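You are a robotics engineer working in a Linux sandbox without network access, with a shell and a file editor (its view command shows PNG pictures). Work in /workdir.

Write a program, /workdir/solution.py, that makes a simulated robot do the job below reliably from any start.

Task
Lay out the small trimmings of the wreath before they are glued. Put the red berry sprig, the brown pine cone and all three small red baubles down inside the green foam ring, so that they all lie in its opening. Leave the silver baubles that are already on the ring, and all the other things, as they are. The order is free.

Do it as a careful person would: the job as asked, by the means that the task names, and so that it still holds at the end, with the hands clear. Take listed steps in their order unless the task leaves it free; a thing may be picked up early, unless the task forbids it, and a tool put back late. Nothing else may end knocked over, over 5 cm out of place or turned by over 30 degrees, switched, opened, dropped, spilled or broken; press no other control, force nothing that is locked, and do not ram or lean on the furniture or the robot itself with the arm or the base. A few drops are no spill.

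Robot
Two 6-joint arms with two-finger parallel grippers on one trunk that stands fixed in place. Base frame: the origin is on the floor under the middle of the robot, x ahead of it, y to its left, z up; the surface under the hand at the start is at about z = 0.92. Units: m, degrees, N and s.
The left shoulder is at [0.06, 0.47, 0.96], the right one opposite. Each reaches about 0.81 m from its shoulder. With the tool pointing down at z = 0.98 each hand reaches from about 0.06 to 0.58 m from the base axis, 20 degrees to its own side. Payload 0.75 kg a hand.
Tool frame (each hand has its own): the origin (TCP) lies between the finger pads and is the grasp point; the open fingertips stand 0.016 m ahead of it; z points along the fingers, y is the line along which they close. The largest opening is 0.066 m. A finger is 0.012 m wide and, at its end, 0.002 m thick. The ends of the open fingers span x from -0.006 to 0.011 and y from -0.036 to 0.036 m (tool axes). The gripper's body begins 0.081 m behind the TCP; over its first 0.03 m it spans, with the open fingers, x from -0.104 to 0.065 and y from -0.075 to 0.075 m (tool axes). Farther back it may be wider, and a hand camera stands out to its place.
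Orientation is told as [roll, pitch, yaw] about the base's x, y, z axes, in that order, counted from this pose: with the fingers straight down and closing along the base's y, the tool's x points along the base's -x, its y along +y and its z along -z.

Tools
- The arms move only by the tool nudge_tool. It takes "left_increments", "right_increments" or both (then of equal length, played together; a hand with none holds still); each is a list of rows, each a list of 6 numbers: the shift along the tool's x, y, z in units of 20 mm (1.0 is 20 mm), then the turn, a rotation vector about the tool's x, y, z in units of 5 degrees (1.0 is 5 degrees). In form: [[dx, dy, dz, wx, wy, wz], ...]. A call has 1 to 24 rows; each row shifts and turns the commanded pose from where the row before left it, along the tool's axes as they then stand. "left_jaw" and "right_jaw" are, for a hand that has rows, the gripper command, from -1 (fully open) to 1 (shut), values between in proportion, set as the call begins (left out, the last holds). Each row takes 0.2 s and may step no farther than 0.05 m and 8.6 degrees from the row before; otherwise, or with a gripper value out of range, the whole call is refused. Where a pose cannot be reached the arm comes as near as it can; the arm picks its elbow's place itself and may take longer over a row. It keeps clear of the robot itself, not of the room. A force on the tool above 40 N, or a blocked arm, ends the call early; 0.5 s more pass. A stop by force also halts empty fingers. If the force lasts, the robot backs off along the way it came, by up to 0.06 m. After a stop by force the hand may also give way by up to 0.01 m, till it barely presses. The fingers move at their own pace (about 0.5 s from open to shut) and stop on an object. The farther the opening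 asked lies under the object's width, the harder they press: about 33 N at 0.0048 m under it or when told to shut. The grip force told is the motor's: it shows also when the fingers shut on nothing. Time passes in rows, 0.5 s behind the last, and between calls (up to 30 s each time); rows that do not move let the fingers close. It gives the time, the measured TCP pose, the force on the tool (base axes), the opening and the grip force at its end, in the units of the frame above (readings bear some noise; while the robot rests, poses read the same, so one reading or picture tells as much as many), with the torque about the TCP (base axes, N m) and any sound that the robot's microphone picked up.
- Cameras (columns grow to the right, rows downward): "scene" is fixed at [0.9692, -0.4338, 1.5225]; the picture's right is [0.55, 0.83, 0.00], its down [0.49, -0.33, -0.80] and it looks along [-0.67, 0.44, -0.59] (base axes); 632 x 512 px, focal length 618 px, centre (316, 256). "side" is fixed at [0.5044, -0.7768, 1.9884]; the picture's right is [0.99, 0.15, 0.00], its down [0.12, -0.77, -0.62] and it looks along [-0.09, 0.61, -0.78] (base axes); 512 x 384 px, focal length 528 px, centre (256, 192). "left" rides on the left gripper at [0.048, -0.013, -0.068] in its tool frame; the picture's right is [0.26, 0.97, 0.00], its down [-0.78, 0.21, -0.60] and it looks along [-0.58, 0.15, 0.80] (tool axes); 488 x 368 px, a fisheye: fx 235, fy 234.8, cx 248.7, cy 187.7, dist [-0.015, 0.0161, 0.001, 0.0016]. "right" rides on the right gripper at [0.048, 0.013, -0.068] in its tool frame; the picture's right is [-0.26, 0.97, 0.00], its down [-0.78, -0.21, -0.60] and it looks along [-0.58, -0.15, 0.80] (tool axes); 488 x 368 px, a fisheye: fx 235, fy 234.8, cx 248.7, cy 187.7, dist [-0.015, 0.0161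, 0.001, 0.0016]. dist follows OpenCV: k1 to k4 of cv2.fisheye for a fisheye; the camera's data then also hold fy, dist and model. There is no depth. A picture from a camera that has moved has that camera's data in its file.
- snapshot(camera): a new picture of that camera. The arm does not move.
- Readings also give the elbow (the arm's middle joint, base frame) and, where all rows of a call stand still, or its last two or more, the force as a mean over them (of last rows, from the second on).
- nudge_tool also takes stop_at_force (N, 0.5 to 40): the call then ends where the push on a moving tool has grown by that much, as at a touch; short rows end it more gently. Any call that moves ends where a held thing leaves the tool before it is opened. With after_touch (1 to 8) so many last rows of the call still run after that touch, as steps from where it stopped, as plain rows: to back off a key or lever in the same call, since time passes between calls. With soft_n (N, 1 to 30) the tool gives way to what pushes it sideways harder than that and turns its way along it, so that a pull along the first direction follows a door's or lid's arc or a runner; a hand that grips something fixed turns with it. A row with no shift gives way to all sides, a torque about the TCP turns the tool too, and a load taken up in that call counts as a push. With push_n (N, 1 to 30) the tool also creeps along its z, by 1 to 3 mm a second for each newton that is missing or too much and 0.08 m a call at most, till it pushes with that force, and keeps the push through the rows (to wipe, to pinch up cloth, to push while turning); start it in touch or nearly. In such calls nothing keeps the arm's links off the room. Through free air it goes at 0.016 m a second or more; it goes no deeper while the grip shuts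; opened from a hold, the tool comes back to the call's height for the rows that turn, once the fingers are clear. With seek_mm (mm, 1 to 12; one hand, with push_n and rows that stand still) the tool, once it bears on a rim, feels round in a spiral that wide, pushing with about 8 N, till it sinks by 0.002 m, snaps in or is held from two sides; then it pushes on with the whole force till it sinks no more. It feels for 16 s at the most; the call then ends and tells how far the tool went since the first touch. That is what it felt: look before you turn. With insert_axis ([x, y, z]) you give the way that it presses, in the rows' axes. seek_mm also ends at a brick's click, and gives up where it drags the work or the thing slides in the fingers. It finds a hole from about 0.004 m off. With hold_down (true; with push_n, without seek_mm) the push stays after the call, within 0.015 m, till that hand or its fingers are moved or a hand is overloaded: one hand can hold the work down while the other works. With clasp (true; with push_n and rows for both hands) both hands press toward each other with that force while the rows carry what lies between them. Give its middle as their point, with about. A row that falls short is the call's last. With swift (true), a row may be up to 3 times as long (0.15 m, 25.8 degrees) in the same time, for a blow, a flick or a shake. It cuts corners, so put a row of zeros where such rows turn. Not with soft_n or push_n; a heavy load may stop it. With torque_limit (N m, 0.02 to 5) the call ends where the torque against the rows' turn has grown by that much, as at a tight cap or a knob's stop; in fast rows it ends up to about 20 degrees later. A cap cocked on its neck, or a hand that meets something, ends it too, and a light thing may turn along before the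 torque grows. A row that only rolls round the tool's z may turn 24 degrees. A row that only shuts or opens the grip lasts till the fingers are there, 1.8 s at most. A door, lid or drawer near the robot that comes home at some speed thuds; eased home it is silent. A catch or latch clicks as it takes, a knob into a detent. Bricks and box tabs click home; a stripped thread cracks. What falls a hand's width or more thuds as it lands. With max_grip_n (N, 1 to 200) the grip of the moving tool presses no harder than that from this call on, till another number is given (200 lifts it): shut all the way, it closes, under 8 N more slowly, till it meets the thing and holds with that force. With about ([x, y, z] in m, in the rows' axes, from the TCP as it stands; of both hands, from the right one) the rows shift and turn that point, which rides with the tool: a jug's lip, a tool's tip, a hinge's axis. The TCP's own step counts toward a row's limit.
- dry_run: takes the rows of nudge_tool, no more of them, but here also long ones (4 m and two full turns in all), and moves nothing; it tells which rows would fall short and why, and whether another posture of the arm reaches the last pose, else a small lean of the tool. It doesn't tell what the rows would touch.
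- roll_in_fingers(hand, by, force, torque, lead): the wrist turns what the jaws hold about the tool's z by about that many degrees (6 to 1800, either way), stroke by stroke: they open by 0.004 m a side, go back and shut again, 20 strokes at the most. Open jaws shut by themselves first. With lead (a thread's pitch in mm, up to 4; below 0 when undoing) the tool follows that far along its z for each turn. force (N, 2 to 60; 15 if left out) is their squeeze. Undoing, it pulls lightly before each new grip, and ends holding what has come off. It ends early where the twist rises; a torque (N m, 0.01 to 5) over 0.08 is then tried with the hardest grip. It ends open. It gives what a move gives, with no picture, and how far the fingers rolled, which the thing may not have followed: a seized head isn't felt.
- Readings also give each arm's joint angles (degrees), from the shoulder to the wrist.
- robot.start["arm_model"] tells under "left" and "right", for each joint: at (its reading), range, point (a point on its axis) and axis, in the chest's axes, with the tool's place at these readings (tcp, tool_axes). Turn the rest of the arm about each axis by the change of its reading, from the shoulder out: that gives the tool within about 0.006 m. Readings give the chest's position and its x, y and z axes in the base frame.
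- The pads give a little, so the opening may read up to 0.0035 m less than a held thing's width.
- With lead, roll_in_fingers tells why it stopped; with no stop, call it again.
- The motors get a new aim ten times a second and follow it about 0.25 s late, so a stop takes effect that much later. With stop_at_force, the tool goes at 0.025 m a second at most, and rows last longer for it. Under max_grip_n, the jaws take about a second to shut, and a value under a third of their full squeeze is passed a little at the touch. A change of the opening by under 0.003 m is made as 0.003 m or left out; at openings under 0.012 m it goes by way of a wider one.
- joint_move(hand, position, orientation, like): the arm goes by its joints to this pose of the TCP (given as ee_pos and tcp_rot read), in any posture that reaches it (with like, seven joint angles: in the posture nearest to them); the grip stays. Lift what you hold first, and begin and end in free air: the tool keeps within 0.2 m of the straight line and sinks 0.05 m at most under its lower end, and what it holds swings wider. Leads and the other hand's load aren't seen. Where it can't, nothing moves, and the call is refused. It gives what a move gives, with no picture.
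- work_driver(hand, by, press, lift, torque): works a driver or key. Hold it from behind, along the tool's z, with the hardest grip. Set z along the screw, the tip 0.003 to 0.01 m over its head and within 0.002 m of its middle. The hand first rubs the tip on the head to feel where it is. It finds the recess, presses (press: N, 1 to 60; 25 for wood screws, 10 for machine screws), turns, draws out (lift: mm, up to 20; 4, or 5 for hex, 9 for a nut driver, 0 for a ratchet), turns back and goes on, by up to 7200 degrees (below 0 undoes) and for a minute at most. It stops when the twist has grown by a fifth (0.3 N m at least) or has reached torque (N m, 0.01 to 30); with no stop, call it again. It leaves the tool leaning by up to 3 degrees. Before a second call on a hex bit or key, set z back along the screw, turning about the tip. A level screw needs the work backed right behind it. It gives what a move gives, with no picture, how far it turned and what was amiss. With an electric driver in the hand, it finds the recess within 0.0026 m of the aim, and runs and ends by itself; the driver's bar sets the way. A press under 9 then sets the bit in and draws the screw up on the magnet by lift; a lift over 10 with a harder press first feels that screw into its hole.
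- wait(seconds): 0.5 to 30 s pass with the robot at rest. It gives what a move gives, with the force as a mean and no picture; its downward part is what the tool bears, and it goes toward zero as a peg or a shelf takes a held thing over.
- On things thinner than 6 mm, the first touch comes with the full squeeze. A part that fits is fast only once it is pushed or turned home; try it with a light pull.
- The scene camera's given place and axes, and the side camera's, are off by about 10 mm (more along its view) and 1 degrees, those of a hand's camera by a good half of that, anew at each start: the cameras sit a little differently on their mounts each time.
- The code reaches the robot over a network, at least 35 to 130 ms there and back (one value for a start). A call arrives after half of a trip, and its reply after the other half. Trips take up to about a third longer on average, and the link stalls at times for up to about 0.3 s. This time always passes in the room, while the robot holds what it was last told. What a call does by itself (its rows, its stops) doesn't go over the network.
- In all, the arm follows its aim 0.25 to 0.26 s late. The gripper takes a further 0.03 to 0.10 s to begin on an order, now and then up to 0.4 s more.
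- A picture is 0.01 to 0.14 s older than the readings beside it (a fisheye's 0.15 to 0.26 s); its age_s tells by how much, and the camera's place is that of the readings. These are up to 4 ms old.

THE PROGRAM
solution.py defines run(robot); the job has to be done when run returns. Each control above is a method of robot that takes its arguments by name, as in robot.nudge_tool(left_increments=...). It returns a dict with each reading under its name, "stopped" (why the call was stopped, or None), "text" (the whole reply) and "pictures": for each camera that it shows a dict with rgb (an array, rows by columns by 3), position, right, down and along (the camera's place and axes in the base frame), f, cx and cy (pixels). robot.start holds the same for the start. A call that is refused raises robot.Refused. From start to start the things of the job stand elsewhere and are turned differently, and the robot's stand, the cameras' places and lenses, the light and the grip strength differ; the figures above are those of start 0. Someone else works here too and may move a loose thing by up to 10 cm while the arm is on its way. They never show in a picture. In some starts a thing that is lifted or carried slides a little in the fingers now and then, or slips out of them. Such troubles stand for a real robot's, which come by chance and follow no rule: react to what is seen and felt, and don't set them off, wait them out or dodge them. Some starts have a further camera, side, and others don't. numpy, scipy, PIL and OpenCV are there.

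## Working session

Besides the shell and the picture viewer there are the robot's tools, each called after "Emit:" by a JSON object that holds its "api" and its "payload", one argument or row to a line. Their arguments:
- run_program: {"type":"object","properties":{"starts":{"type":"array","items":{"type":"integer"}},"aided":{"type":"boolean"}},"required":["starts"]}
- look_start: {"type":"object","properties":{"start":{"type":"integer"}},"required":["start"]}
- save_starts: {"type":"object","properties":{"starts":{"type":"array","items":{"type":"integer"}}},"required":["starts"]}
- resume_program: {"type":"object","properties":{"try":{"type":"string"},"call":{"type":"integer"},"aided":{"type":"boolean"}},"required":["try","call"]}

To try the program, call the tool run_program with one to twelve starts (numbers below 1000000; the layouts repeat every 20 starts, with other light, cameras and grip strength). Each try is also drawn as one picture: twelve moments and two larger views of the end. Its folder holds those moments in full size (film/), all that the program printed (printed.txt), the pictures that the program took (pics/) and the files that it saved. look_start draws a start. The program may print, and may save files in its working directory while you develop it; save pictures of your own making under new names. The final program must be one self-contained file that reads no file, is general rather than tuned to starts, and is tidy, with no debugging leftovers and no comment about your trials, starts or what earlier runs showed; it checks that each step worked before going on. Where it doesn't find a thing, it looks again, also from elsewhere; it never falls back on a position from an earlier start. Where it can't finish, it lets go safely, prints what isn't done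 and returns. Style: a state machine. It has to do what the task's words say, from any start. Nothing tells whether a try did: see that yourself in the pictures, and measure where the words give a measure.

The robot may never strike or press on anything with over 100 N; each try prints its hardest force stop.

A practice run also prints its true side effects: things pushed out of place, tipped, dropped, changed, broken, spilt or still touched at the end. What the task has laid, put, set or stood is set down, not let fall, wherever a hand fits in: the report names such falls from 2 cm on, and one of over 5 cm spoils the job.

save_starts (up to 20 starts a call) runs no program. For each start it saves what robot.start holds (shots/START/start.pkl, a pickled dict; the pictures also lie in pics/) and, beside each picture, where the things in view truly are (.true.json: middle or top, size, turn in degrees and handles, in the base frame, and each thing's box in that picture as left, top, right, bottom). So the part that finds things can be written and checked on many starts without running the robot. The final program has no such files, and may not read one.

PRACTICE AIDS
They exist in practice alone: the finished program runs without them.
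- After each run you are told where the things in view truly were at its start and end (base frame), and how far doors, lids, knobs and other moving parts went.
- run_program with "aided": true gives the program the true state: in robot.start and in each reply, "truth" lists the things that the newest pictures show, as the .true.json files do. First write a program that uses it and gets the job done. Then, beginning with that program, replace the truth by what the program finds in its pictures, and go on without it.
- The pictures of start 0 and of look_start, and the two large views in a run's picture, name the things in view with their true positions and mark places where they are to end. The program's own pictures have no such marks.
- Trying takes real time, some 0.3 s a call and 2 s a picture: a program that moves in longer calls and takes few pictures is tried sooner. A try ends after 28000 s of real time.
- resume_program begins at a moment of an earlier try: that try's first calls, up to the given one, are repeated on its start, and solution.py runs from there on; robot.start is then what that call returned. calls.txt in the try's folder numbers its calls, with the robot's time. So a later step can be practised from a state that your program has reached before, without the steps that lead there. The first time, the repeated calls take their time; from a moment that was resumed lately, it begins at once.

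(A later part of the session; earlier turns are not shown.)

```bash
cd /workdir && cat src/p2_calibration.py; cat dev/joints.py dev/lg.py dev/plan.py dev/cache.py dev/srcs.py; ls runs runs/007_start3
```

```text
# ---------------------------------------------------------------------------- calibration

class View:
    """One picture, with the readings that belong to it."""

    def __init__(self, name, picture, reply, links):
        self.name, self.lens = name, picture
        self.rgb = picture["rgb"].astype(np.float32)
        left, _, right = np.linalg.svd(np.array([picture[k] for k in ("right", "down", "along")]).T)
        self.told = Camera(picture, np.array(picture["position"], float), left @ right)
        self.on_hand = name in HANDS
        if self.on_hand:
            self.opening = reply[name + "_grip_width"]
            self.tool = position, axes = read_tool(reply, name)
            self.screws = links[name].screws(position, axes)
            self.mount = Camera(picture, axes.T @ (self.told.position - position), axes.T @ self.told.axes)
        self.camera = self.told
        self.clear = np.ones(self.rgb.shape[:2], np.float32)     # 0 where the table is hidden


def table_grain(view, grid):
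    """The table's grain seen from above, evened in contrast, and where it could be seen."""
    red, green = view.rgb[..., 0], view.rgb[..., 1]
    plain = ((view.rgb.max(-1) > 70) & (view.rgb.min(-1) < 250)
             & (red < 1.5 * green) & (green < 1.02 * red + 5))
    plain = cv2.erode((plain * view.clear).astype(np.uint8), np.ones((3, 3)))
    points = grid.points(TABLE_Z)
    u, v = np.moveaxis(view.camera.project(points).astype(np.float32), -1, 0)
    steep = unit(points - view.camera.position)[..., 2] < -0.35
    seen = (cv2.remap(plain, u, v, cv2.INTER_NEAREST) * steep).astype(np.float32)
    smoothing = (0.8 if view.on_hand else 0.4) * grid.step / FINE.step
    shade = cv2.remap(blur(np.log(view.rgb.mean(-1) + 8), smoothing), u, v, cv2.INTER_LINEAR)

    def mean(values, sigma):
        return blur(values * seen, sigma) / (blur(seen, sigma) + 1e-3)

    grain = mean(shade, 0.9) - mean(shade, 5)
    return grain / np.sqrt(mean(grain ** 2, 8) + 0.015 ** 2) * seen, seen


def match_grain(first, second, grid, search, half=12):
    """Pairs of table points at which two views show the same patch of grain."""
    (patches, seen), (target, target_seen) = table_grain(first, grid), table_grain(second, grid)
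    usable = (cv2.blur(seen, (2 * half + 1,) * 2) > 0.7) & (target_seen > 0)
    span = int(round(search / grid.step))
    edge, stride = half + span, int(round(0.018 / grid.step))
    target = np.pad(target, span)
    here, there = [], []
    for i in range(half, grid.shape[0] - half, stride):
        for j in range(half, grid.shape[1] - half, stride):
            if not usable[i, j]:
                continue
            fit = cv2.matchTemplate(target[i - half:i + edge + span + 1, j - half:j + edge + span + 1],
                                    patches[i - half:i + half + 1, j - half:j + half + 1],
                                    cv2.TM_CCORR_NORMED)
            _, best, _, (b, a) = cv2.minMaxLoc(fit)
            if best < 0.5 or min(a, b) == 0 or max(a, b) == 2 * span:
                continue
            sides = np.array([[fit[a - 1, b], fit[a + 1, b]], [fit[a, b - 1], fit[a, b + 1]]])
            fraction = (sides[:, 1] - sides[:, 0]) / (2 * (2 * best - sides.sum(1)) + 1e-9)
            here.append(grid.xy[i, j])
            there.append(grid.xy[i, j] + grid.step * (np.array([a, b]) - span + fraction))
    if len(here) < 10:
        return None
    here, there = np.array(here), np.array(there)
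    _, agree = cv2.findHomography(here, there, cv2.RANSAC, 1.2 * grid.step)
    if agree is None or agree.sum() < max(10, 0.15 * len(here)):
        return None
    keep = agree.ravel() > 0
    return [np.c_[points[keep], np.full(keep.sum(), TABLE_Z)] for points in (here, there)]


def finger_outline():
    """Points on the open fingers' outline, each with one along the edge and one outside it."""
    rows = []
    for side in (-1, 1):
        front = np.array([0.0074, side * FULL_OPENING / 2, 0.015])
        back = front - [0.0098, 0, 0]
        edges = ((front, back - front, np.linspace(0.2, 0.8, 5), [0, -side, 0.3]),
                 (back, [-0.373, side * 0.104, -1], np.linspace(0.003, 0.03, 10), [-1, -side, 0]),
                 (front + [0, side * 0.002, 0], [0.191, side * 0.45, -1],
                  np.linspace(0.002, 0.024, 10), [1, 0, 0.5]))
        for origin, way, steps, outward in edges:
            for step in steps:
                point = origin + step * np.array(way)
                rows.append([point, point + 1e-3 * unit(np.array(way)), point + 1e-3 * np.array(outward)])
    return np.array(rows)


def find_mount_shift(views):
    """How far a hand's camera sits from its told place, from where the open fingers appear."""
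    bright = np.max([view.rgb.mean(-1) for view in views], 0)
    outline, camera = finger_outline(), views[0].mount

    def edge_of(shift):
        point, along, outside = np.moveaxis(camera.project(outline - shift[..., None, None, :]), -2, 0)
        normal = unit((along - point)[..., ::-1] * [-1, 1])
        return point, normal * np.sign((normal * (outside - point)).sum(-1, keepdims=True))

    steps = np.arange(-0.021, 0.0211, 0.0015)
    shifts = np.stack(np.meshgrid(steps, steps, steps), -1).reshape(-1, 3)
    point, normal = edge_of(shifts)
    shade = blur(np.log(bright + 15), 1.2)
    contrast = sample(shade, point + 3 * normal) - sample(shade, point - 3 * normal)
    shift = shifts[np.clip(contrast, -0.5, 1.2).mean(1).argmax()]
    across, smooth = np.arange(-6, 6.01, 0.25), blur(bright, 0.7)

    def misfit(trial, found):
        point, normal = edge_of(trial)
        return ((point - found) * normal).sum(1)

    for _ in range(3):
        point, normal = edge_of(shift)
        profile = sample(smooth, point[:, None] + across[:, None] * normal[:, None])
        found = point + across[np.gradient(profile, axis=1).argmax(1), None] * normal
        shift = least_squares(misfit, shift, loss="soft_l1", f_scale=0.5, x_scale=0.01, args=(found,)).x
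    return shift


class Calibration:
    """Corrections to the told poses, fitted so that all pictures agree on the table's grain.

    A fixed camera has a shift and a turn. An arm has six joint offsets, a shift of its foot,
    and a shift and a turn of its camera's mount."""
    FIXED_SPREAD = np.array([0.015] * 3 + [0.018] * 3)
    ARM_SPREAD = np.array([0.02] * 3 + [0.05] * 3 + [0.003] * 3 + [0.008] * 3 + [0.009] * 3)

    def __init__(self, links, names):
        self.links = links
        self.spread = {name: self.ARM_SPREAD if name in HANDS else self.FIXED_SPREAD for name in names}
        self.values = {name: np.zeros(len(spread)) for name, spread in self.spread.items()}
        self.mount_shifts, self.pairs = {}, {}

    @staticmethod
    def _bend(position, axes, screws, values):
        turns = turn(np.array([axis for axis, _ in screws]) * values[:6, None])
        for (_, point), matrix in zip(screws[::-1], turns[::-1]):
            position, axes = point + matrix @ (position - point), matrix @ axes
        return position + values[6:9], axes

    def true_tool(self, hand, position, axes):
        """Where the tool is when it reads this pose."""
        return self._bend(position, axes, self.links[hand].screws(position, axes), self.values[hand])

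    def reading_for(self, hand, position, axes):
        """What the tool reads when it is at this pose."""
        read_position, read_axes = position, axes
        for _ in range(4):
            at_position, at_axes = self.true_tool(hand, read_position, read_axes)
            read_position, read_axes = read_position + position - at_position, axes @ at_axes.T @ read_axes
        return read_position, read_axes

    def mount(self, view, values=None):
        """A hand's camera in the frame of its tool."""
        values = self.values[view.name] if values is None else values
        return Camera(view.lens, view.mount.position + values[9:12], turn(values[12:]) @ view.mount.axes)

    def camera(self, view, values):
        if not view.on_hand:
            return Camera(view.lens, view.told.position + values[:3], turn(values[3:]) @ view.told.axes)
        (position, axes), mount = self._bend(*view.tool, view.screws, values), self.mount(view, values)
        return Camera(view.lens, position + axes @ mount.position, axes @ mount.axes)

    def place(self, views):
        for view in views:
            view.camera = self.camera(view, self.values[view.name])

    def link(self, first, second, grid, search):
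        """Match two views and keep the matches; returns their number."""
        self.place((first, second))
        points = match_grain(first, second, grid, search)
        if points is None:
            self.pairs.pop((first, second), None)
            return 0
        self.pairs[first, second] = [unit((spots - view.camera.position) @ view.camera.axes)
                                     for view, spots in zip((first, second), points)]
        return len(points[0])

    def see_fingers(self, hand, views):
        self.mount_shifts[hand] = (views[0].mount.position, find_mount_shift(views))

    def _misfits(self, values, names):
        """Gaps between matched table points, for all pairs with a camera among the names."""
        cameras, gaps = {}, {}
        for views, rays in self.pairs.items():
            if views[0].name in names or views[1].name in names:
                for view in views:
                    if view not in cameras:
                        cameras[view] = self.camera(view, values[view.name])
                spots = [cameras[view].land(ray, TABLE_Z) for view, ray in zip(views, rays)]
                gaps[views] = (spots[0] - spots[1])[:, :2]
        return gaps

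    def _priors(self, values):
        rows = [values[name] / spread for name, spread in self.spread.items()]
        tips = PAD + TIP_Z * UP
        for hand, (told, shift) in self.mount_shifts.items():
            fitted = (tips - told - values[hand][9:12]) @ turn(values[hand][12:])
            rows.append((fitted - (tips - told - shift)) / 0.0004)
        return np.concatenate(rows)

    def solve(self, tolerances, names=None):
        """One robust Gauss-Newton step for each tolerance, on the named cameras' corrections."""
        names = names or list(self.values)
        for tolerance in tolerances:
            gaps = self._misfits(self.values, names)
            weights = {views: 1 / np.sqrt((1 + (norm(gap)[:, None] / tolerance) ** 2) ** 2
                                          * (1 + len(gap) / 30)) / 0.001
                       for views, gap in gaps.items()}

            def stack(values, changed):
                moved = {**gaps, **self._misfits(values, changed)}
                return np.concatenate([(moved[views] * weight).ravel() for views, weight in weights.items()]
                                      + [self._priors(values)])

            now, columns = stack(self.values, ()), []
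            for name in names:
                for nudge in np.eye(len(self.values[name])) * 1e-6:
                    columns.append((stack({**self.values, name: self.values[name] + nudge}, (name,)) - now) / 1e-6)
            step = np.linalg.lstsq(np.array(columns).T, -now, rcond=None)[0]
            for name in names:
                count = len(self.values[name])
                self.values[name], step = self.values[name] + step[:count], step[count:]

    def agreeing(self, name):
        """Number of this camera's matches that the corrections explain."""
        return sum(int((norm(gap) < 0.003).sum()) for gap in self._misfits(self.values, (name,)).values())

    def survey(self, views):
        """Fit all corrections to views of the fixed cameras and of both hands, open."""
        fixed = [view for view in views if not view.on_hand]
        pairs = [(a, b) for a in views for b in fixed if a.on_hand or fixed.index(a) > fixed.index(b)]
        by_hand = {hand: [view for view in views if view.name == hand] for hand in HANDS}
        for hand, own in by_hand.items():
            self.see_fingers(hand, own)
            pairs += list(zip(own[1:], own))
        pairs.append((by_hand["left"][-1], by_hand["right"][-1]))
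        for grid, search, tolerances in ((COARSE, 0.09, (1.0, 0.03, 0.01, 0.005, 0.003)),
                                         (FINE, 0.012, (0.005, 0.002, 0.002))):
            for first, second in pairs:
                self.link(first, second, grid, search)
            self.solve(tolerances)
        self.place(views)
        return all(self.agreeing(hand) > 100 for hand in HANDS)

    def refine(self, view, reference):
        """Improve an arm's corrections with one more picture of its camera."""
        if self.link(view, reference, FINE, 0.009):
            self.solve((0.003,), [view.name])
        self.place([view])
import pickle,sys,numpy as np
from srcs import module
S=module('p2'); from scipy.spatial.transform import Rotation as Rot
def q3(link,p,R):
    e,w=link.joints(p,R); a=e-link.shoulder; b=w-e
    el=lambda v:np.arctan2(v[2],np.hypot(v[0],v[1]))
    out=S.heading(link.bearing(w)); t=np.arctan2(R[2,2],R[:,2]@out)
    return np.degrees([link.bearing(w),el(a),el(b)-el(a),t-el(b)])
def calls(run):
    L=pickle.load(open(f'/workdir/runs/{run}/log.pkl','rb')); st=L[0][2]
    links={h:S.Linkage(st,h) for h in S.HANDS}; cmd={h:S.read_tool(st,h) for h in S.HANDS}
    for name,k,r,_ in L[1:]:
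        if not name.startswith('nudge'): continue
        h='left' if 'left_increments' in k else 'right'; p,R=cmd[h]; Q=[q3(links[h],p,R)]; P=[p]
        for row in k[h+'_increments']:
            p=p+R@np.array(row[:3])*.02; R=R@Rot.from_rotvec(np.radians(np.array(row[3:])*5)).as_matrix(); Q.append(q3(links[h],p,R)); P.append(p)
        rp,rR=S.read_tool(r,h); cmd[h]=(p,R) if not r['stopped'] else (rp,rR)
        yield name.split(':')[1],h,links[h],np.array(Q),np.array(P),q3(links[h],rp,rR),rp,rR,r,k
if __name__=='__main__':
  a,b=float(sys.argv[2]),float(sys.argv[3])
  for tag,h,link,Q,P,q,rp,rR,r,k in calls(sys.argv[1]):
    if a<=r['time_s']<=b and np.abs(Q[-1]-Q[0]).max()>.01:
        F=np.array(r[h+'_ft_force']); out=S.heading(np.radians(q[0]))
        print('%.0f %-8s%s n%2d dq'%(r['time_s'],tag,h[0],len(Q)-3),(Q[-1]-Q[0])[1:].round(1),'last',(Q[-3]-Q[-5])[1:].round(1),'e',(q-Q[-1])[1:].round(1),'el%.0f'%q[2],'dz%.0f'%((rp-P[-1])[2]*1000),'Fr%.0f z%.0f'%(F@out,F[2]),'STOP' if r['stopped'] else '')
import pickle,numpy as np,cv2,sys
def snaps(run):
    L=pickle.load(open(f'/workdir/runs/{run}/log.pkl','rb')); out=[]; last=L[0][2]
    for name,k,r,cmd in L:
        if 'left_ee_pos' in r: last=r
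        if name.startswith('snapshot'):
            for c,p in r['pictures'].items(): out.append((name.split(':')[1],c,p,last,r.get('truth')))
    return out
def grid(ims,n):
    h=max(i.shape[0] for i in ims);w=max(i.shape[1] for i in ims)
    rows=(len(ims)+n-1)//n; G=np.zeros((rows*h,n*w,3),np.uint8)
    for j,i in enumerate(ims): G[j//n*h:j//n*h+i.shape[0],j%n*w:j%n*w+i.shape[1]]=i
    return G
def lab(im,t):
    im=np.ascontiguousarray(im); cv2.putText(im,t,(5,18),0,0.55,(0,0,0),3);cv2.putText(im,t,(5,18),0,0.55,(0,255,255),1); return im
import pickle,time,sys,numpy as np,cv2
from srcs import module
from truth import truth
from mont import load
S=module('p4')
def table(s):
    T=truth(s); t=S.Table.__new__(S.Table); rc=np.array([x for x in T if 'ring' in x['name']][0]['centre'])
    t.ring=S.Ring(rc,.1565); o=np.r_[rc[:2],0,0]
    t.globes=o+np.array([[96,121,1000,48],[-85,-77,985,48],[150,-143,959,39],[-57,-459,972,48],[52,-459,964,40],[55,-571,962,40]])/1000
    t.fixtures=np.vstack([t.ring.spheres(),t.globes]); xy=S.FINE.xy-rc[:2]
    t.top=((xy[...,0]>-.165)&(xy[...,1]<.32)).astype(np.uint8)
    cl=((np.abs(xy[...,0])<.11)&(xy[...,1]<-.41))|(S.norm(xy-[.198,-.408])<.07)|((xy[...,0]>.28)&(xy[...,1]>-.1))
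    cells=S.FINE.xy[::8,::8][cv2.erode(cl.astype(np.uint8),S.disc(.009))[::8,::8]>0]; t.clutter=np.c_[cells,np.tile([.96,.012],(len(cells),1))]
    t.things=[]
    for x in T:
        c=np.array(x['centre']); y=np.radians(x.get('yaw',0))
        if x['name']=='small matt bauble' and c[2]<.945 and c[0]<.73: k=S.BAUBLE;d=0
        elif x['name']=='wired pine cone' and c[1]>-.45: k=S.CONE;d=-.013
        elif x['name']=='berry pick' and c[1]>0: k=S.SPRIG;d=-.005
        else: continue
        c=c+d*S.heading(y); c[2]=.92+k.height; t.things.append(S.Trimming(k,c,y))
    return t
def sim(s):
    st=load(s); links={h:S.Linkage(st,h) for h in S.HANDS}; t=table(s); P=S.Planner(links,t); out=[]; t0=time.time()
    for it in range(10):
        outside=[x for x in t.things if t.ring.room(x.spheres())<-.005]
        if not outside: break
        m=P.next_move(outside)
        if m is None: out.append('STUCK %s'%[x.kind.name for x in outside]); break
        oth=t.spheres(without=[m.thing]); k=m.thing.kind; allo=np.vstack([t.fixtures,oth])
        g=lambda p,op:min(S.hand_gap(S.raised(links[m.hand],p[None],h)[:,:3],S.axes_of(p[None]),op,allo)[0] for h in(0,.02,.04,.06))*1000
        rel=S.norm(m.point[:2]-t.ring.centre[:2])>.15
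        out.append('%s%s%s t%.0f/%.0f c%.2f g%.0f,%.0f'%(m.hand[0].upper(),k.name[0],'*' if rel else '',*np.degrees(S.GRIPS[m.grip]),m.cost,g(m.pick,k.opening),g(m.place,k.width+S.RELEASE_GAP)))
        m.thing.centre,m.thing.yaw=m.point,m.yaw; m.thing.relays+=int(rel)
    print(s,'%.0fs'%(time.time()-t0),' | '.join(out),flush=True); return t
if __name__=='__main__':
    for s in map(int,sys.argv[1:]): sim(s)
import pickle,time,sys,numpy as np
from srcs import module
from truth import truth
S=module('p3')
RUNS=[0,1,2,3,5,7,9,10,13,17,18,19]
def views_of(S,run,tags=('survey','parked')):
    L=pickle.load(open(f'/workdir/runs/{run}/log.pkl','rb')); st=L[0][2]; last=st
    links={h:S.Linkage(st,h) for h in S.HANDS}; V=[]
    for name,k,r,cmd in L[1:]:
        if 'left_ee_pos' in r: last=r
        if name.startswith('snapshot'):
            c=k['camera']; V.append(S.View(c,r['pictures'][c],last,links))
    return st,links,V
def get(S,s):
    st,links,V=views_of(S,f'006_start{s}')
    cal=S.Calibration(links,list(dict.fromkeys(v.name for v in V))); cal.values=pickle.load(open(f'/tmp/cal{s}.pkl','rb')); cal.place(V)
    return st,links,V,cal
if __name__=='__main__':
  from ortho import boxcal
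  for s in map(int,sys.argv[1:]):
    st,links,V=views_of(S,f'006_start{s}')
    t=time.time(); cal=S.Calibration(links,list(dict.fromkeys(v.name for v in V))); ok=cal.survey(V)
    pickle.dump(cal.values,open(f'/tmp/cal{s}.pkl','wb'))
    _,P,U=boxcal(s,'scene'); sc=V[0]
    e=np.array([sc.camera.hit(u,t['centre'][2])-t['centre'] for t,u in zip(P,U) if 'small' in t['name']])[:,:2]*1000
    print(s,ok,'%.0fs'%(time.time()-t),{n:cal.agreeing(n) for n in cal.values},sum(len(r[0]) for r in cal.pairs.values()),'scene err',e.round(0).tolist())
import glob, sys, types
def module(upto='p9'):
    m = types.ModuleType('sol'); sys.modules['sol'] = m
    for f in sorted(glob.glob('/workdir/src/p*.py')):
        if f.split('/')[-1][:2] <= upto: exec(compile(open(f).read(), f, 'exec'), m.__dict__)
    return m
runs:
002_start0
003_start0
003_start6
004_start12
005_start13
005_start14
005_start7
005_start8
006_start0
006_start1
006_start10
006_start13
006_start17
006_start18
006_start19
006_start2
006_start3
006_start5
006_start7
006_start9
007_start3

runs/007_start3:
calls.txt
film
film.png
log.pkl
pics
printed.txt
solution.py
```

View /workdir/runs/007_start3/film.png

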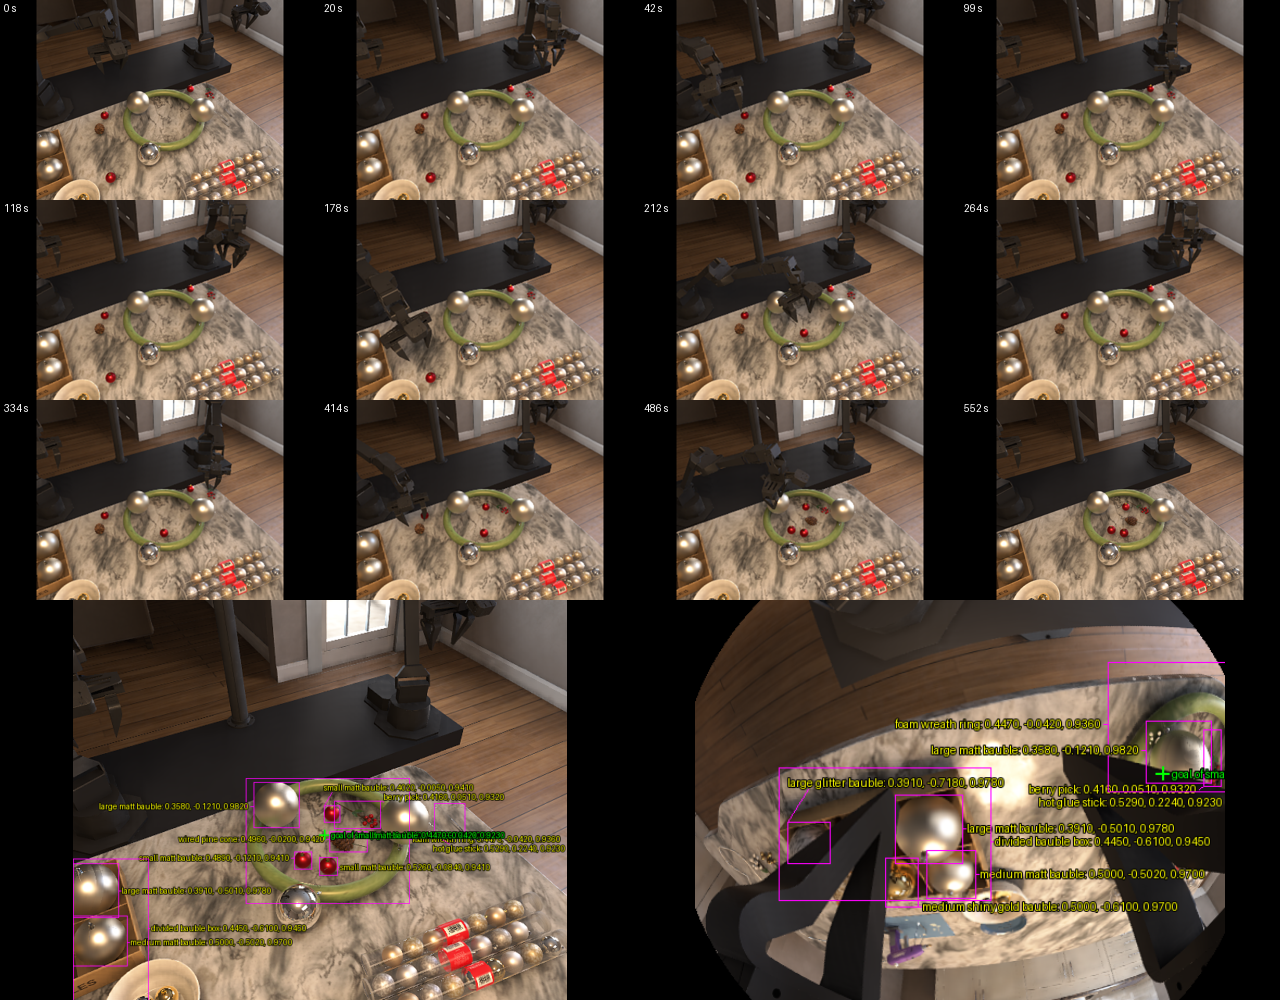

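```bash
cd /workdir && cat runs/007_start3/printed.txt | cut -c1-170 | head -220
```

```text
0 SURVEY
    [('r', [0.6, -0.334], 0), ('r', [0.349, 0.155], 0), ('r', [0.318, -0.261], 0), ('p', [0.379, -0.303], -7), ('b', [0.386, 0.236], 150)] [ 0.444 -0.044  0.936] 6
45 CHOOSE
    left berry sprig [0.386 0.236] -> [ 0.414 -0.036] grip [26.  0.] cost 0.07
45 APPROACH
      hover err [ 0.1 -1.5  3. ] [1. 0. 0.] lag [-0.  1. -3.] F [-1.9, 0.7, 5.5] w 0.066 0.1 
      seen [-5.5  2.8] 2
      hover err [ 1.8 -1.2  3.9] [ 0. -0. -0.] lag [-2.  1. -4.] F [0.0, -1.4, 7.1] w 0.066 0.0 
      seen [ 1.1 -0.4] -1
86 GRASP
      down err [-0.2  0.6  2.9] [0. 0. 0.] lag [-2.  1. -5.] F [0.4, -2.2, 7.3] w 0.05 0.1 
      down err [-0.9 -0.4 -1. ] [-0. -0. -0.] lag [-1.  1. -4.] F [1.4, 0.0, 7.9] w 0.05 0.0 
      down err [ 0.1  1.8 -0.6] [-0.  0. -0.] lag [-1. -1. -4.] F [-2.7, 1.4, 4.6] w 0.05 0.1 
      shut err [ 0.2  1.9 -1.2] [-0.  0. -0.] lag [-1. -1. -3.] F [-2.0, 0.8, 5.2] w 0.0007 0.4 
99 RECOVER
106 SURVEY
    [('r', [0.6, -0.334], 0), ('r', [0.349, 0.156], 0), ('r', [0.318, -0.261], 0), ('p', [0.378, -0.303], -5), ('b', [0.394, 0.246], 141)] [ 0.444 -0.045  0.936] 6
151 CHOOSE
    right red bauble [ 0.6   -0.334] -> [ 0.522 -0.084] grip [19.  0.] cost 0.04
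151 APPROACH
      hover err [-3.   0.5  1.1] [-1.  1.  0.] lag [ 3. -1. -1.] F [-11.4, -3.1, -3.0] w 0.066 0.1 
      seen [1.5 0.7] 0
      hover err [-0.4  0.3  5.7] [ 0.  1. -0.] lag [ 0. -0. -6.] F [2.3, 0.0, 6.8] w 0.066 0.0 
      seen [0.4 0.2] 0
180 GRASP
      down err [-0.3  0.2 -1.4] [-0.  0. -0.] lag [ 0. -1. -3.] F [-7.2, -1.3, 3.1] w 0.0541 0.2 
      down err [0.6 0.3 2.4] [-0.  0.  0.] lag [-0. -1. -6.] F [1.2, -0.3, 6.4] w 0.0541 0.1 
      down err [-1.3  0.3  0.4] [ 0. -0.  0.] lag [ 1. -1. -6.] F [2.8, -1.4, 5.8] w 0.0541 0.0 
      shut err [-1.   0.5 -1.6] [ 0. -0.  0.] lag [ 1. -1. -4.] F [2.7, -0.1, 8.4] w 0.0337 9.3 
191 CARRY
      path z [40. 40. 52. 64. 64. 64. 64. 64. 52.]
      carry err [-0.7  0.6 -0. ] [-2. -0. -0.] lag [ 1. -1. 15.] F [-5.1, -1.6, -7.4] w 0.0337 9.8 
      carry err [ 0.4 -0.3 18.2] [ 0.  0. -0.] lag [-0.  0. -3.] F [-22.3, -20.8, -9.2] w 0.0337 9.6 
200 SET_DOWN
      above err [ -0.7   0.1 -20.6] [-2. -1.  0.] lag [ 1. -0. 21.] F [26.7, 21.6, 4.1] w 0.0337 9.7 
      down err [-0.7  0.1  2.4] [-2. -1.  0.] lag [ 1. -0. 21.] F [26.7, 21.6, 4.1] w 0.0337 9.7 
      down err [-0.1  0.3  1.9] [ 0.  0. -0.] lag [0. 0. 0.] F [-13.3, -10.9, -6.2] w 0.0337 10.0 stopped in row 3 (right hand): the force on the tool changed by as much 
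      open err [-0.1  0.2  2.2] [ 0.  0. -0.] lag [ 0.  0. -0.] F [-10.0, -7.5, -4.5] w 0.0478 0.0 
      placed True [ 2. -2.] -15 5
214 CHOOSE
    left berry sprig [0.394 0.246] -> [0.426 0.036] grip [ 19. 180.] cost 0.07
214 APPROACH
      hover err [ 2.2  1.9 -3.2] [-0.  0.  1.] lag [-2. -2.  3.] F [-22.8, 15.1, -10.7] w 0.0658 0.0 
      seen [-0.3 -0. ] 0
      hover err [  1.6   0.5 -16.5] [-2.  2.  0.] lag [-2. -0. 16.] F [20.5, -14.2, 3.3] w 0.0658 0.0 
      seen [0.2 0. ] 0
228 GRASP
      down err [ 1.3 -2.   1.6] [ 0.  0. -0.] lag [-2.  2. 14.] F [20.8, -14.4, 3.0] w 0.05 0.0 
      down err [-1.9  0.3 -0. ] [ 0. -0. -0.] lag [-0.  2. 15.] F [17.9, -13.1, 1.1] w 0.05 0.0 
      down err [-0.9  1.2  2.6] [-0. -0.  0.] lag [0. 0. 0.] F [-9.1, 6.0, -2.7] w 0.05 0.0 stopped in row 5 (left hand): the force on the tool changed by as much as was 
240 RECOVER
246 SURVEY
    [('r', [0.523, -0.088], 0), ('r', [0.318, -0.261], 0), ('r', [0.348, 0.155], 0), ('p', [0.378, -0.303], -8), ('b', [0.394, 0.246], 141)] [ 0.444 -0.045  0.936] 8
289 CHOOSE
    left berry sprig [0.394 0.246] -> [0.414 0.036] grip [19.  0.] cost 0.08
289 APPROACH
      hover err [-1.3  3.1  6. ] [ 1. -1.  0.] lag [ 1. -3. -6.] F [1.5, 0.1, 7.0] w 0.066 0.1 
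      seen [-1.5  1.5] 1
      hover err [0.5 1.3 7.6] [ 1. -1. -0.] lag [-1. -1. -8.] F [1.1, -0.3, 6.8] w 0.066 0.1 
      seen [ 0.6 -0.3] -2
321 GRASP
      down err [ 0.9 -0.   2.1] [ 0. -0.  0.] lag [-1. -1. -7.] F [0.7, -0.3, 6.0] w 0.05 0.1 
      down err [ 0.2 -0.9  0.3] [ 0.  0. -0.] lag [-1. -0. -7.] F [2.7, -1.2, 7.1] w 0.05 0.1 
      down err [-0.4 -0.2  0.5] [-0.  0. -0.] lag [-1. -0. -8.] F [1.7, -0.9, 7.1] w 0.05 0.0 
      shut err [-0.8  0.1 -2.3] [-0.  0. -0.] lag [-1. -0. -5.] F [2.0, -1.0, 5.1] w 0.024 9.5 
334 CARRY
      path z [ 40.  52.  52.  64.  69.  91. 112. 112. 112.]
      carry err [-0.7  1.2  4.5] [-1.  0. -0.] lag [ 1. -1. 11.] F [0.4, -0.5, -8.8] w 0.0238 10.0 
      carry err [-1.1  3.6 19.2] [ 0. -0. -0.] lag [ 0. -3. -4.] F [-15.2, 23.6, -12.1] w 0.0238 10.0 
341 SET_DOWN
      above err [  1.8   1.  -17.7] [-1.  2. -0.] lag [-2. -1. 18.] F [10.9, -15.8, -0.7] w 0.0238 9.2 
      down err [1.2 1.8 3.7] [-1.  2. -0.] lag [0. 0. 0.] F [-9.8, 13.9, -5.3] w 0.0238 10.0 stopped in row 2 (left hand): the force on the tool changed by as much as was
      down err [ 1.2  1.8 15.7] [-1.  2. -0.] lag [0. 0. 0.] F [-9.8, 13.9, -5.3] w 0.0238 10.0 stopped in row 2 (left hand): the force on the tool changed by as much as 
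      open err [ 1.3  1.8 15.9] [-1.  2. -0.] lag [-0. -0. -0.] F [-3.4, 5.2, -1.6] w 0.0377 0.1 
      placed True [-1.  9.] 4 5
354 CHOOSE
    left red bauble [0.348 0.154] -> [ 0.402 -0.012] grip [19.  0.] cost 0.03
354 APPROACH
      hover err [ 1.  -1.8 -2. ] [-0.  0.  0.] lag [-1.  2.  2.] F [9.7, -12.6, 5.1] w 0.0658 0.1 
      seen [0.8 2.1] 0
      hover err [-0.8  0.1 10.3] [ 1. -1. -0.] lag [  1.  -0. -10.] F [-0.7, -2.3, 7.1] w 0.0658 0.1 
      seen [ 1.3 -1.2] 0
362 GRASP
      down err [ 0.2 -0.1  1.5] [-0.  0.  0.] lag [  0.  -0. -10.] F [-3.3, 2.0, 4.6] w 0.0537 0.0 
      down err [ 1.4 -1.3  2.2] [-0.  0.  0.] lag [ -1.   1. -12.] F [0.9, -1.4, 6.9] w 0.0537 0.0 
      down err [ 1.1 -0.7 -0.5] [ 0. -0. -0.] lag [ -2.   2. -11.] F [2.1, -1.0, 7.0] w 0.0537 0.1 
      shut err [ 1.2 -0.7 -1.5] [ 0. -0.  0.] lag [ -2.   2. -10.] F [3.7, -2.2, 8.2] w 0.0333 9.8 
374 CARRY
      path z [43. 52. 64. 64. 64. 55. 52. 52. 40.]
      carry err [-0.9  0.2  6.6] [-1.  1.  0.] lag [ 1. -0.  8.] F [-1.2, -1.0, -10.3] w 0.0333 9.4 
      carry err [ 1.1  1.6 22.8] [ 1. -0.  0.] lag [-1. -2. -8.] F [-18.5, 22.6, -9.2] w 0.0332 9.8 
380 SET_DOWN
      above err [ 2.8 -0.4 11.5] [ 1. -0. -0.] lag [ -3.   0. -11.] F [4.5, -4.7, 6.6] w 0.0332 9.9 
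      down err [-0.4 -0.2 -2.4] [-0. -0.  0.] lag [-2.  1. -9.] F [6.5, -7.0, 5.6] w 0.0332 10.1 
      down err [-0.9  0.3  3.1] [-0.  0. -0.] lag [0. 0. 0.] F [-14.1, 18.0, -4.9] w 0.0332 9.8 stopped in row 3 (left hand): the force on the tool changed by as much as 
      open err [-1.7  0.3  3.2] [-1.  0.  0.] lag [ 1. -0. -0.] F [4.8, -5.6, 2.0] w 0.0473 0.0 
      placed True [-2.  3.] 75 5
397 CHOOSE
    right pine cone [ 0.378 -0.303] -> [ 0.486 -0.024] grip [ 19. -15.] cost 0.14
397 APPROACH
      hover err [-0.8 -0.2  3.6] [ 0.  1. -0.] lag [ 1.  0. -4.] F [-0.5, -1.3, 5.4] w 0.0656 0.0 
      seen [-0.4  2.1] 2
      hover err [-0.7  0.3  1.9] [ 0.  1. -0.] lag [ 1. -0. -2.] F [-2.7, 0.4, 6.1] w 0.0656 0.1 
      seen [ 3.  -0.2] -4
410 GRASP
      down err [-0.2 -1.6 -1. ] [-0. -0. -0.] lag [ 1.  1. -0.] F [-7.3, -6.0, 1.3] w 0.0617 0.0 
      down err [3.  4.1 3.4] [0. 0. 0.] lag [-2. -3. -4.] F [-0.4, 0.8, 7.1] w 0.0617 0.0 
      down err [ 0.7 -0.3  0.2] [0. 0. 0.] lag [-3. -3. -4.] F [-0.1, 2.2, 7.3] w 0.0617 0.0 
      shut err [ 0.6 -0.6 -0.7] [-0.  0.  0.] lag [-2. -3. -3.] F [-6.6, -3.4, 2.1] w 0.0398 9.7 
421 CARRY
      path z [40. 52. 52. 64. 64. 64. 64. 64. 64.]
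      carry err [-0.8 -0.6  2.8] [-1. -0. -0.] lag [ 1.  1. 12.] F [1.2, 1.8, -9.9] w 0.0398 10.0 
      carry err [ 1.1 -1.5 16.9] [ 0.  0. -0.] lag [-1.  1. -2.] F [-20.0, -19.7, -9.4] w 0.0398 9.7 
431 SET_DOWN
      above err [  1.8   1.5 -22.7] [-2. -1.  0.] lag [-2. -1. 23.] F [25.3, 25.7, 4.6] w 0.0398 10.1 
      down err [1.8 1.5 0.3] [-2. -1.  0.] lag [-2. -1. 23.] F [25.3, 25.7, 4.6] w 0.0398 10.1 
      down err [-0.8 -0.1  2.5] [ 0.  0. -0.] lag [-0.  0. 17.] F [8.6, 7.9, 0.1] w 0.0398 10.0 
      open err [-0.6  0.1  5.5] [0. 0. 0.] lag [-0. -0. 14.] F [-7.0, -5.1, -6.8] w 0.0537 0.1 
      placed True [-2. -4.] 4 5
445 CHOOSE
    right red bauble [ 0.321 -0.261] -> [ 0.486 -0.12 ] grip [0. 0.] cost 0.15
445 APPROACH
      hover err [ 2.9  1.1 -6.3] [-1.  0.  0.] lag [-3. -1.  6.] F [13.0, 8.1, 2.7] w 0.0658 0.1 
      seen [0. 0.] 0
      hover err [2.3 0.8 4.1] [1. 1. 0.] lag [-2. -1. -4.] F [0.4, 2.0, 6.4] w 0.0658 0.0 
      seen [-3.   1.1] 0
453 GRASP
      down err [-0.4 -0.3  2.3] [ 0. -0. -0.] lag [-2.  0. -4.] F [-1.4, 0.6, 5.9] w 0.0537 0.1 
      down err [-0.5  0.5  0.7] [0. 0. 0.] lag [-1. -0. -5.] F [0.7, 0.3, 6.6] w 0.0537 0.1 
      down err [ 0.1  0.8 -1.3] [-0. -0.  0.] lag [-1. -1. -4.] F [0.7, 1.7, 6.8] w 0.0537 0.1 
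      shut err [-0.2  0.3 -3.2] [-0.  0.  0.] lag [-1. -1. -2.] F [-1.6, -0.5, 4.3] w 0.0315 10.2 
465 CARRY
      path z [40. 40. 52. 64. 64. 64. 64. 64. 64.]
      carry err [-1.7 -0.6  6.7] [-1. -0.  0.] lag [2. 1. 8.] F [-1.0, 1.6, -8.1] w 0.0311 10.0 
      carry err [ 1.4 -1.1 17.8] [0. 1. 0.] lag [-1.  1. -3.] F [-20.9, -17.1, -8.5] w 0.0309 9.8 
473 SET_DOWN
      above err [  1.5   1.1 -16.5] [-1. -1.  0.] lag [-2. -1. 17.] F [25.6, 19.5, 5.9] w 0.0309 10.1 
      down err [-0.7 -1.1 -2.7] [-0. -0. -0.] lag [0. 0. 0.] F [12.3, 9.1, 5.9] w 0.0309 9.9 stopped in row 4 (right hand): the force on the tool changed by as much as wa
      down err [-0.7 -1.1  9.3] [-0. -0. -0.] lag [0. 0. 0.] F [12.3, 9.1, 5.9] w 0.0309 9.9 stopped in row 4 (right hand): the force on the tool changed by as much as wa
      open err [-0.6 -1.2  9.2] [-0. -0. -0.] lag [-0.  0.  0.] F [1.9, 2.5, 1.3] w 0.0451 0.0 
      placed True [-1. -3.] -45 4
486 CHOOSE
486 SURVEY
    [('r', [0.485, -0.123], 0), ('r', [0.523, -0.088], 0), ('r', [0.399, -0.008], 0), ('p', [0.482, -0.03], 32), ('b', [0.416, 0.048], -168)] [ 0.444 -0.045  0.936] 6
530 CHOOSE
530 CHECK
Done: all five trimmings lie inside the ring.
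```

```bash
cd /workdir/dev && python3 joints.py 007_start3 0 240 | cut -c1-150
```

```text
2 SURVEY  l n 6 dq [-10.9  16.2  -4.9] last [-2.1  3.5 -1.3] e [ 0.6 -0.7 -0. ] el-48 dz1 Fr10 z10 
6 SURVEY  r n12 dq [-2.4  8.3 -5.5] last [-2.   3.1 -1. ] e [ 0.6 -1.1  0.6] el-48 dz-1 Fr9 z8 
9 SURVEY  l n11 dq [ 0.3 -6.5  6.2] last [-3.8  4.5 -0.7] e [-0.2  0.2 -0.4] el-54 dz-1 Fr-18 z-14 
13 SURVEY  l n14 dq [-10.3  12.7   1.6] last [-0.6  0.8  0. ] e [-0.3  0.5 -0.5] el-41 dz-0 Fr-21 z-14 
16 SURVEY  l n12 dq [  7.7 -12.3  14.6] last [ 0.5 -0.9  1.1] e [-2.1  0.9 -0.8] el-52 dz-12 Fr16 z5 
20 SURVEY  l n12 dq [  6.5 -10.8  14.4] last [ 0.4 -0.8  1.1] e [-1.9  0.5 -0.1] el-64 dz-12 Fr20 z9 
24 SURVEY  l n13 dq [ -9.6  21.6 -14. ] last [-1.2  2.2 -1.1] e [-0.7  0.9 -0.8] el-42 dz-1 Fr-20 z-16 
28 SURVEY  l n17 dq [  5.4  -4.7 -22.8] last [-1.2  1.7 -1.2] e [ 0.7 -1.2  0.4] el-48 dz-1 Fr10 z8 
31 SURVEY  r n 9 dq [  8.9 -17.4   8.5] last [-4.   3.9  0.1] e [ 0.7 -0.4 -0.1] el-65 dz3 Fr-14 z-11 
35 SURVEY  r n14 dq [-16.   19.2  -3.3] last [-1.   1.3 -0.3] e [ 0.1  0.4 -0.2] el-45 dz3 Fr4 z6 
38 SURVEY  r n12 dq [  9.3 -13.8  16.5] last [ 0.6 -1.   1.2] e [-1.4  0.2 -0.4] el-59 dz-9 Fr20 z10 
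42 SURVEY  r n12 dq [  8.1 -12.5  16.4] last [ 0.6 -0.9  1.2] e [-1.5  0.6 -0.6] el-71 dz-8 Fr16 z9 
45 SURVEY  r n14 dq [-14.7  28.9 -22.2] last [-1.4  2.6 -1.4] e [ 0.6 -0.  -0.1] el-43 dz4 Fr-19 z-15 
79 APPROACHr n15 dq [  4.7  -3.9 -15.9] last [-1.6  2.1 -1.3] e [ 0.6 -0.3 -0.1] el-47 dz2 Fr10 z8 
83 APPROACHl n11 dq [ 13.4 -44.5  55.6] last [ 2.  -4.9  5.1] e [-0.1  0.5 -0.1] el-91 dz3 Fr-2 z6 
86 APPROACHl n 5 dq [  5.2 -16.3  11. ] last [ 1.4 -5.3  3.9] e [-0.   0.7 -0.4] el-107 dz4 Fr1 z7 
91 GRASP   l n 4 dq [-2.  -1.3  3.1] last [-1.  -0.6  1.5] e [ 0.3  0.6 -0.4] el-109 dz5 Fr2 z7 
93 GRASP   l n 5 dq [-3.9 -0.7  4.4] last [-1.4 -0.2  1.5] e [ 0.3  0.4 -0.3] el-110 dz4 Fr1 z8 
94 GRASP   l n 3 dq [-1.9  0.   1.9] last [-1.4  0.   1.4] e [ 0.4  0.3 -0.5] el-110 dz4 Fr-3 z5 
104 RECOVER l n 9 dq [  5.9  13.4 -19.2] last [ 0.4  2.  -2.4] e [-1.5 -0.6  0.2] el-97 dz-14 Fr2 z-9 
110 SURVEY  l n15 dq [-15.5  48.9 -58.8] last [-0.5  2.3 -3. ] e [ 0.6 -1.4 -0.1] el-49 dz-3 Fr1 z-9 
114 SURVEY  l n12 dq [-5.1  0.3  4.8] last [-3.7  4.7 -0.9] e [ 0.1 -0.3 -0.2] el-48 dz-1 Fr-19 z-14 
118 SURVEY  l n13 dq [-10.6  13.7   2.9] last [-0.8  1.2  0.1] e [-0.5  0.8 -0.9] el-33 dz0 Fr-23 z-14 
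121 SURVEY  l n12 dq [  7.4 -12.3  13.7] last [ 0.5 -0.9  1.1] e [-2.1  0.8 -0.7] el-45 dz-14 Fr13 z4 
125 SURVEY  l n12 dq [  6.5 -11.3  14.1] last [ 0.4 -0.8  1. ] e [-2.2  1.  -0.7] el-56 dz-13 Fr21 z10 
129 SURVEY  l n14 dq [ -8.7  21.2 -14.4] last [-1.   2.1 -1. ] e [-0.2  0.3 -0.5] el-36 dz-1 Fr-14 z-7 
133 SURVEY  l n18 dq [ 10.6 -11.6 -21. ] last [-1.1  1.6 -1.1] e [ 0.7 -1.1  0.2] el-49 dz-0 Fr11 z9 
136 SURVEY  r n10 dq [  6.2 -14.4   8.2] last [-3.7  3.7 -0.1] e [ 0.2  0.3 -0.5] el-61 dz3 Fr-15 z-11 
140 SURVEY  r n14 dq [-11.5  13.3  -1.8] last [-0.7  0.9 -0.2] e [ 0.2  0.  -0.2] el-48 dz2 Fr-18 z-12 
144 SURVEY  r n12 dq [  8.  -11.6  15.5] last [ 0.5 -0.8  1.2] e [-1.6  0.6 -0.5] el-59 dz-9 Fr19 z10 
147 SURVEY  r n12 dq [  6.8 -11.1  16.3] last [ 0.5 -0.8  1.2] e [-1.1 -0.  -0.3] el-71 dz-9 Fr17 z9 
151 SURVEY  r n14 dq [-15.7  30.6 -22.9] last [-1.5  2.9 -1.6] e [ 0.4  0.2 -0.2] el-40 dz4 Fr-19 z-16 
178 APPROACHr n14 dq [ -6.  -16.6  25.6] last [-1.2  0.4  1.1] e [ 0.3 -0.2 -0.5] el-57 dz1 Fr-12 z-3 
180 APPROACHr n 6 dq [-4.9 -3.3  8.1] last [-1.4 -0.6  2. ] e [ 0.5  0.2 -0.2] el-60 dz6 Fr2 z7 
185 GRASP   r n 4 dq [-2.  -0.2  1.7] last [-1.  -0.1  0.8] e [ 0.3  0.1 -0.1] el-60 dz4 Fr-7 z3 
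187 GRASP   r n 5 dq [-2.1 -0.6  3. ] last [-0.7 -0.2  1. ] e [ 0.3  0.6 -0.6] el-60 dz6 Fr1 z6 
188 GRASP   r n 3 dq [-1.2 -0.6  1.9] last [-0.9 -0.5  1.4] e [ 0.7  0.  -0.3] el-61 dz6 Fr2 z6 
193 CARRY   r n 5 dq [ 1.9  8.2 -9.6] last [ 0.3  3.6 -3.8] e [-1.2 -0.5  0.1] el-53 dz-15 Fr-5 z-7 
197 CARRY   r n12 dq [ 7.  -6.6 -1.2] last [-0.4  0.6 -0.3] e [-1.1  0.1 -0.2] el-60 dz-10 Fr-7 z-7 
200 CARRY   r n12 dq [-22.2  35.3 -14.6] last [-3.5  6.4 -3. ] e [ 0.   0.5 -0.3] el-24 dz3 Fr-30 z-9 
202 SET_DOWNr n 3 dq [ 1.9 -9.6  7.7] last [ 1.2 -6.7  5.5] e [-1.9 -0.1 -0.2] el-34 dz-21 Fr34 z4 
204 SET_DOWNr n 3 dq [ 2.3 -7.3  7.2] last [ 1.6 -5.3  5.2] e [-2.   0.6 -0.5] el-41 dz-18 Fr25 z2 
205 SET_DOWNr n 3 dq [-0.  -0.4  0.2] last [-0.  -0.3  0.2] e [-1.8  0.4 -0.2] el-41 dz-16 Fr29 z4 
206 SET_DOWNr n 3 dq [-0.2  0.1 -0.3] last [-0.2  0.1 -0.2] e [-1.6  0.3 -0.1] el-41 dz-15 Fr-17 z-6 STOP
211 SET_DOWNr n 8 dq [ -5.1  28.1 -22.8] last [-1.7  6.2 -4.4] e [ 0.5  0.5 -0.1] el-13 dz9 Fr-26 z-9 
214 SET_DOWNr n 3 dq [ 12.3 -15.4   2.5] last [ 7.  -7.  -0.7] e [-1.4 -0.   0.2] el-28 dz-14 Fr33 z11 
221 APPROACHr n22 dq [ 26.  -18.5 -24.2] last [-1.   1.9 -1.4] e [-0.8  1.   0.8] el-46 dz-0 Fr9 z7 
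225 APPROACHl n16 dq [-27.1  13.7  -5.5] last [-4.   5.6 -2.4] e [-0.4  0.   0. ] el-34 dz-3 Fr-27 z-11 
228 APPROACHl n 5 dq [  6.2 -21.4  15.1] last [ 1.5 -6.3  4.8] e [-2.2 -0.   0.1] el-55 dz-16 Fr25 z3 
233 GRASP   l n 3 dq [ 2.8 -3.8  3. ] last [ 2.1 -2.8  2.2] e [-2.6  1.  -0.6] el-58 dz-14 Fr25 z3 
235 GRASP   l n 5 dq [ 1.6 -6.9  5.6] last [ 0.5 -2.3  1.9] e [-2.2  0.2 -0. ] el-66 dz-14 Fr22 z1 
237 GRASP   l n 3 dq [-0.2 -1.9  1.8] last [-0.2 -1.4  1.3] e [-1.8  0.4 -0.1] el-68 dz-11 Fr18 z2 
238 GRASP   l n 3 dq [-0.4 -0.1  0.1] last [-0.3 -0.1  0.1] e [-1.4  0.1 -0.1] el-68 dz-9 Fr0 z-4 
240 GRASP   l n 3 dq [-0.4  0.3 -0.1] last [-0.3  0.2 -0. ] e [-1.  -0.  -0.4] el-68 dz-7 Fr-11 z-3 STOP
```

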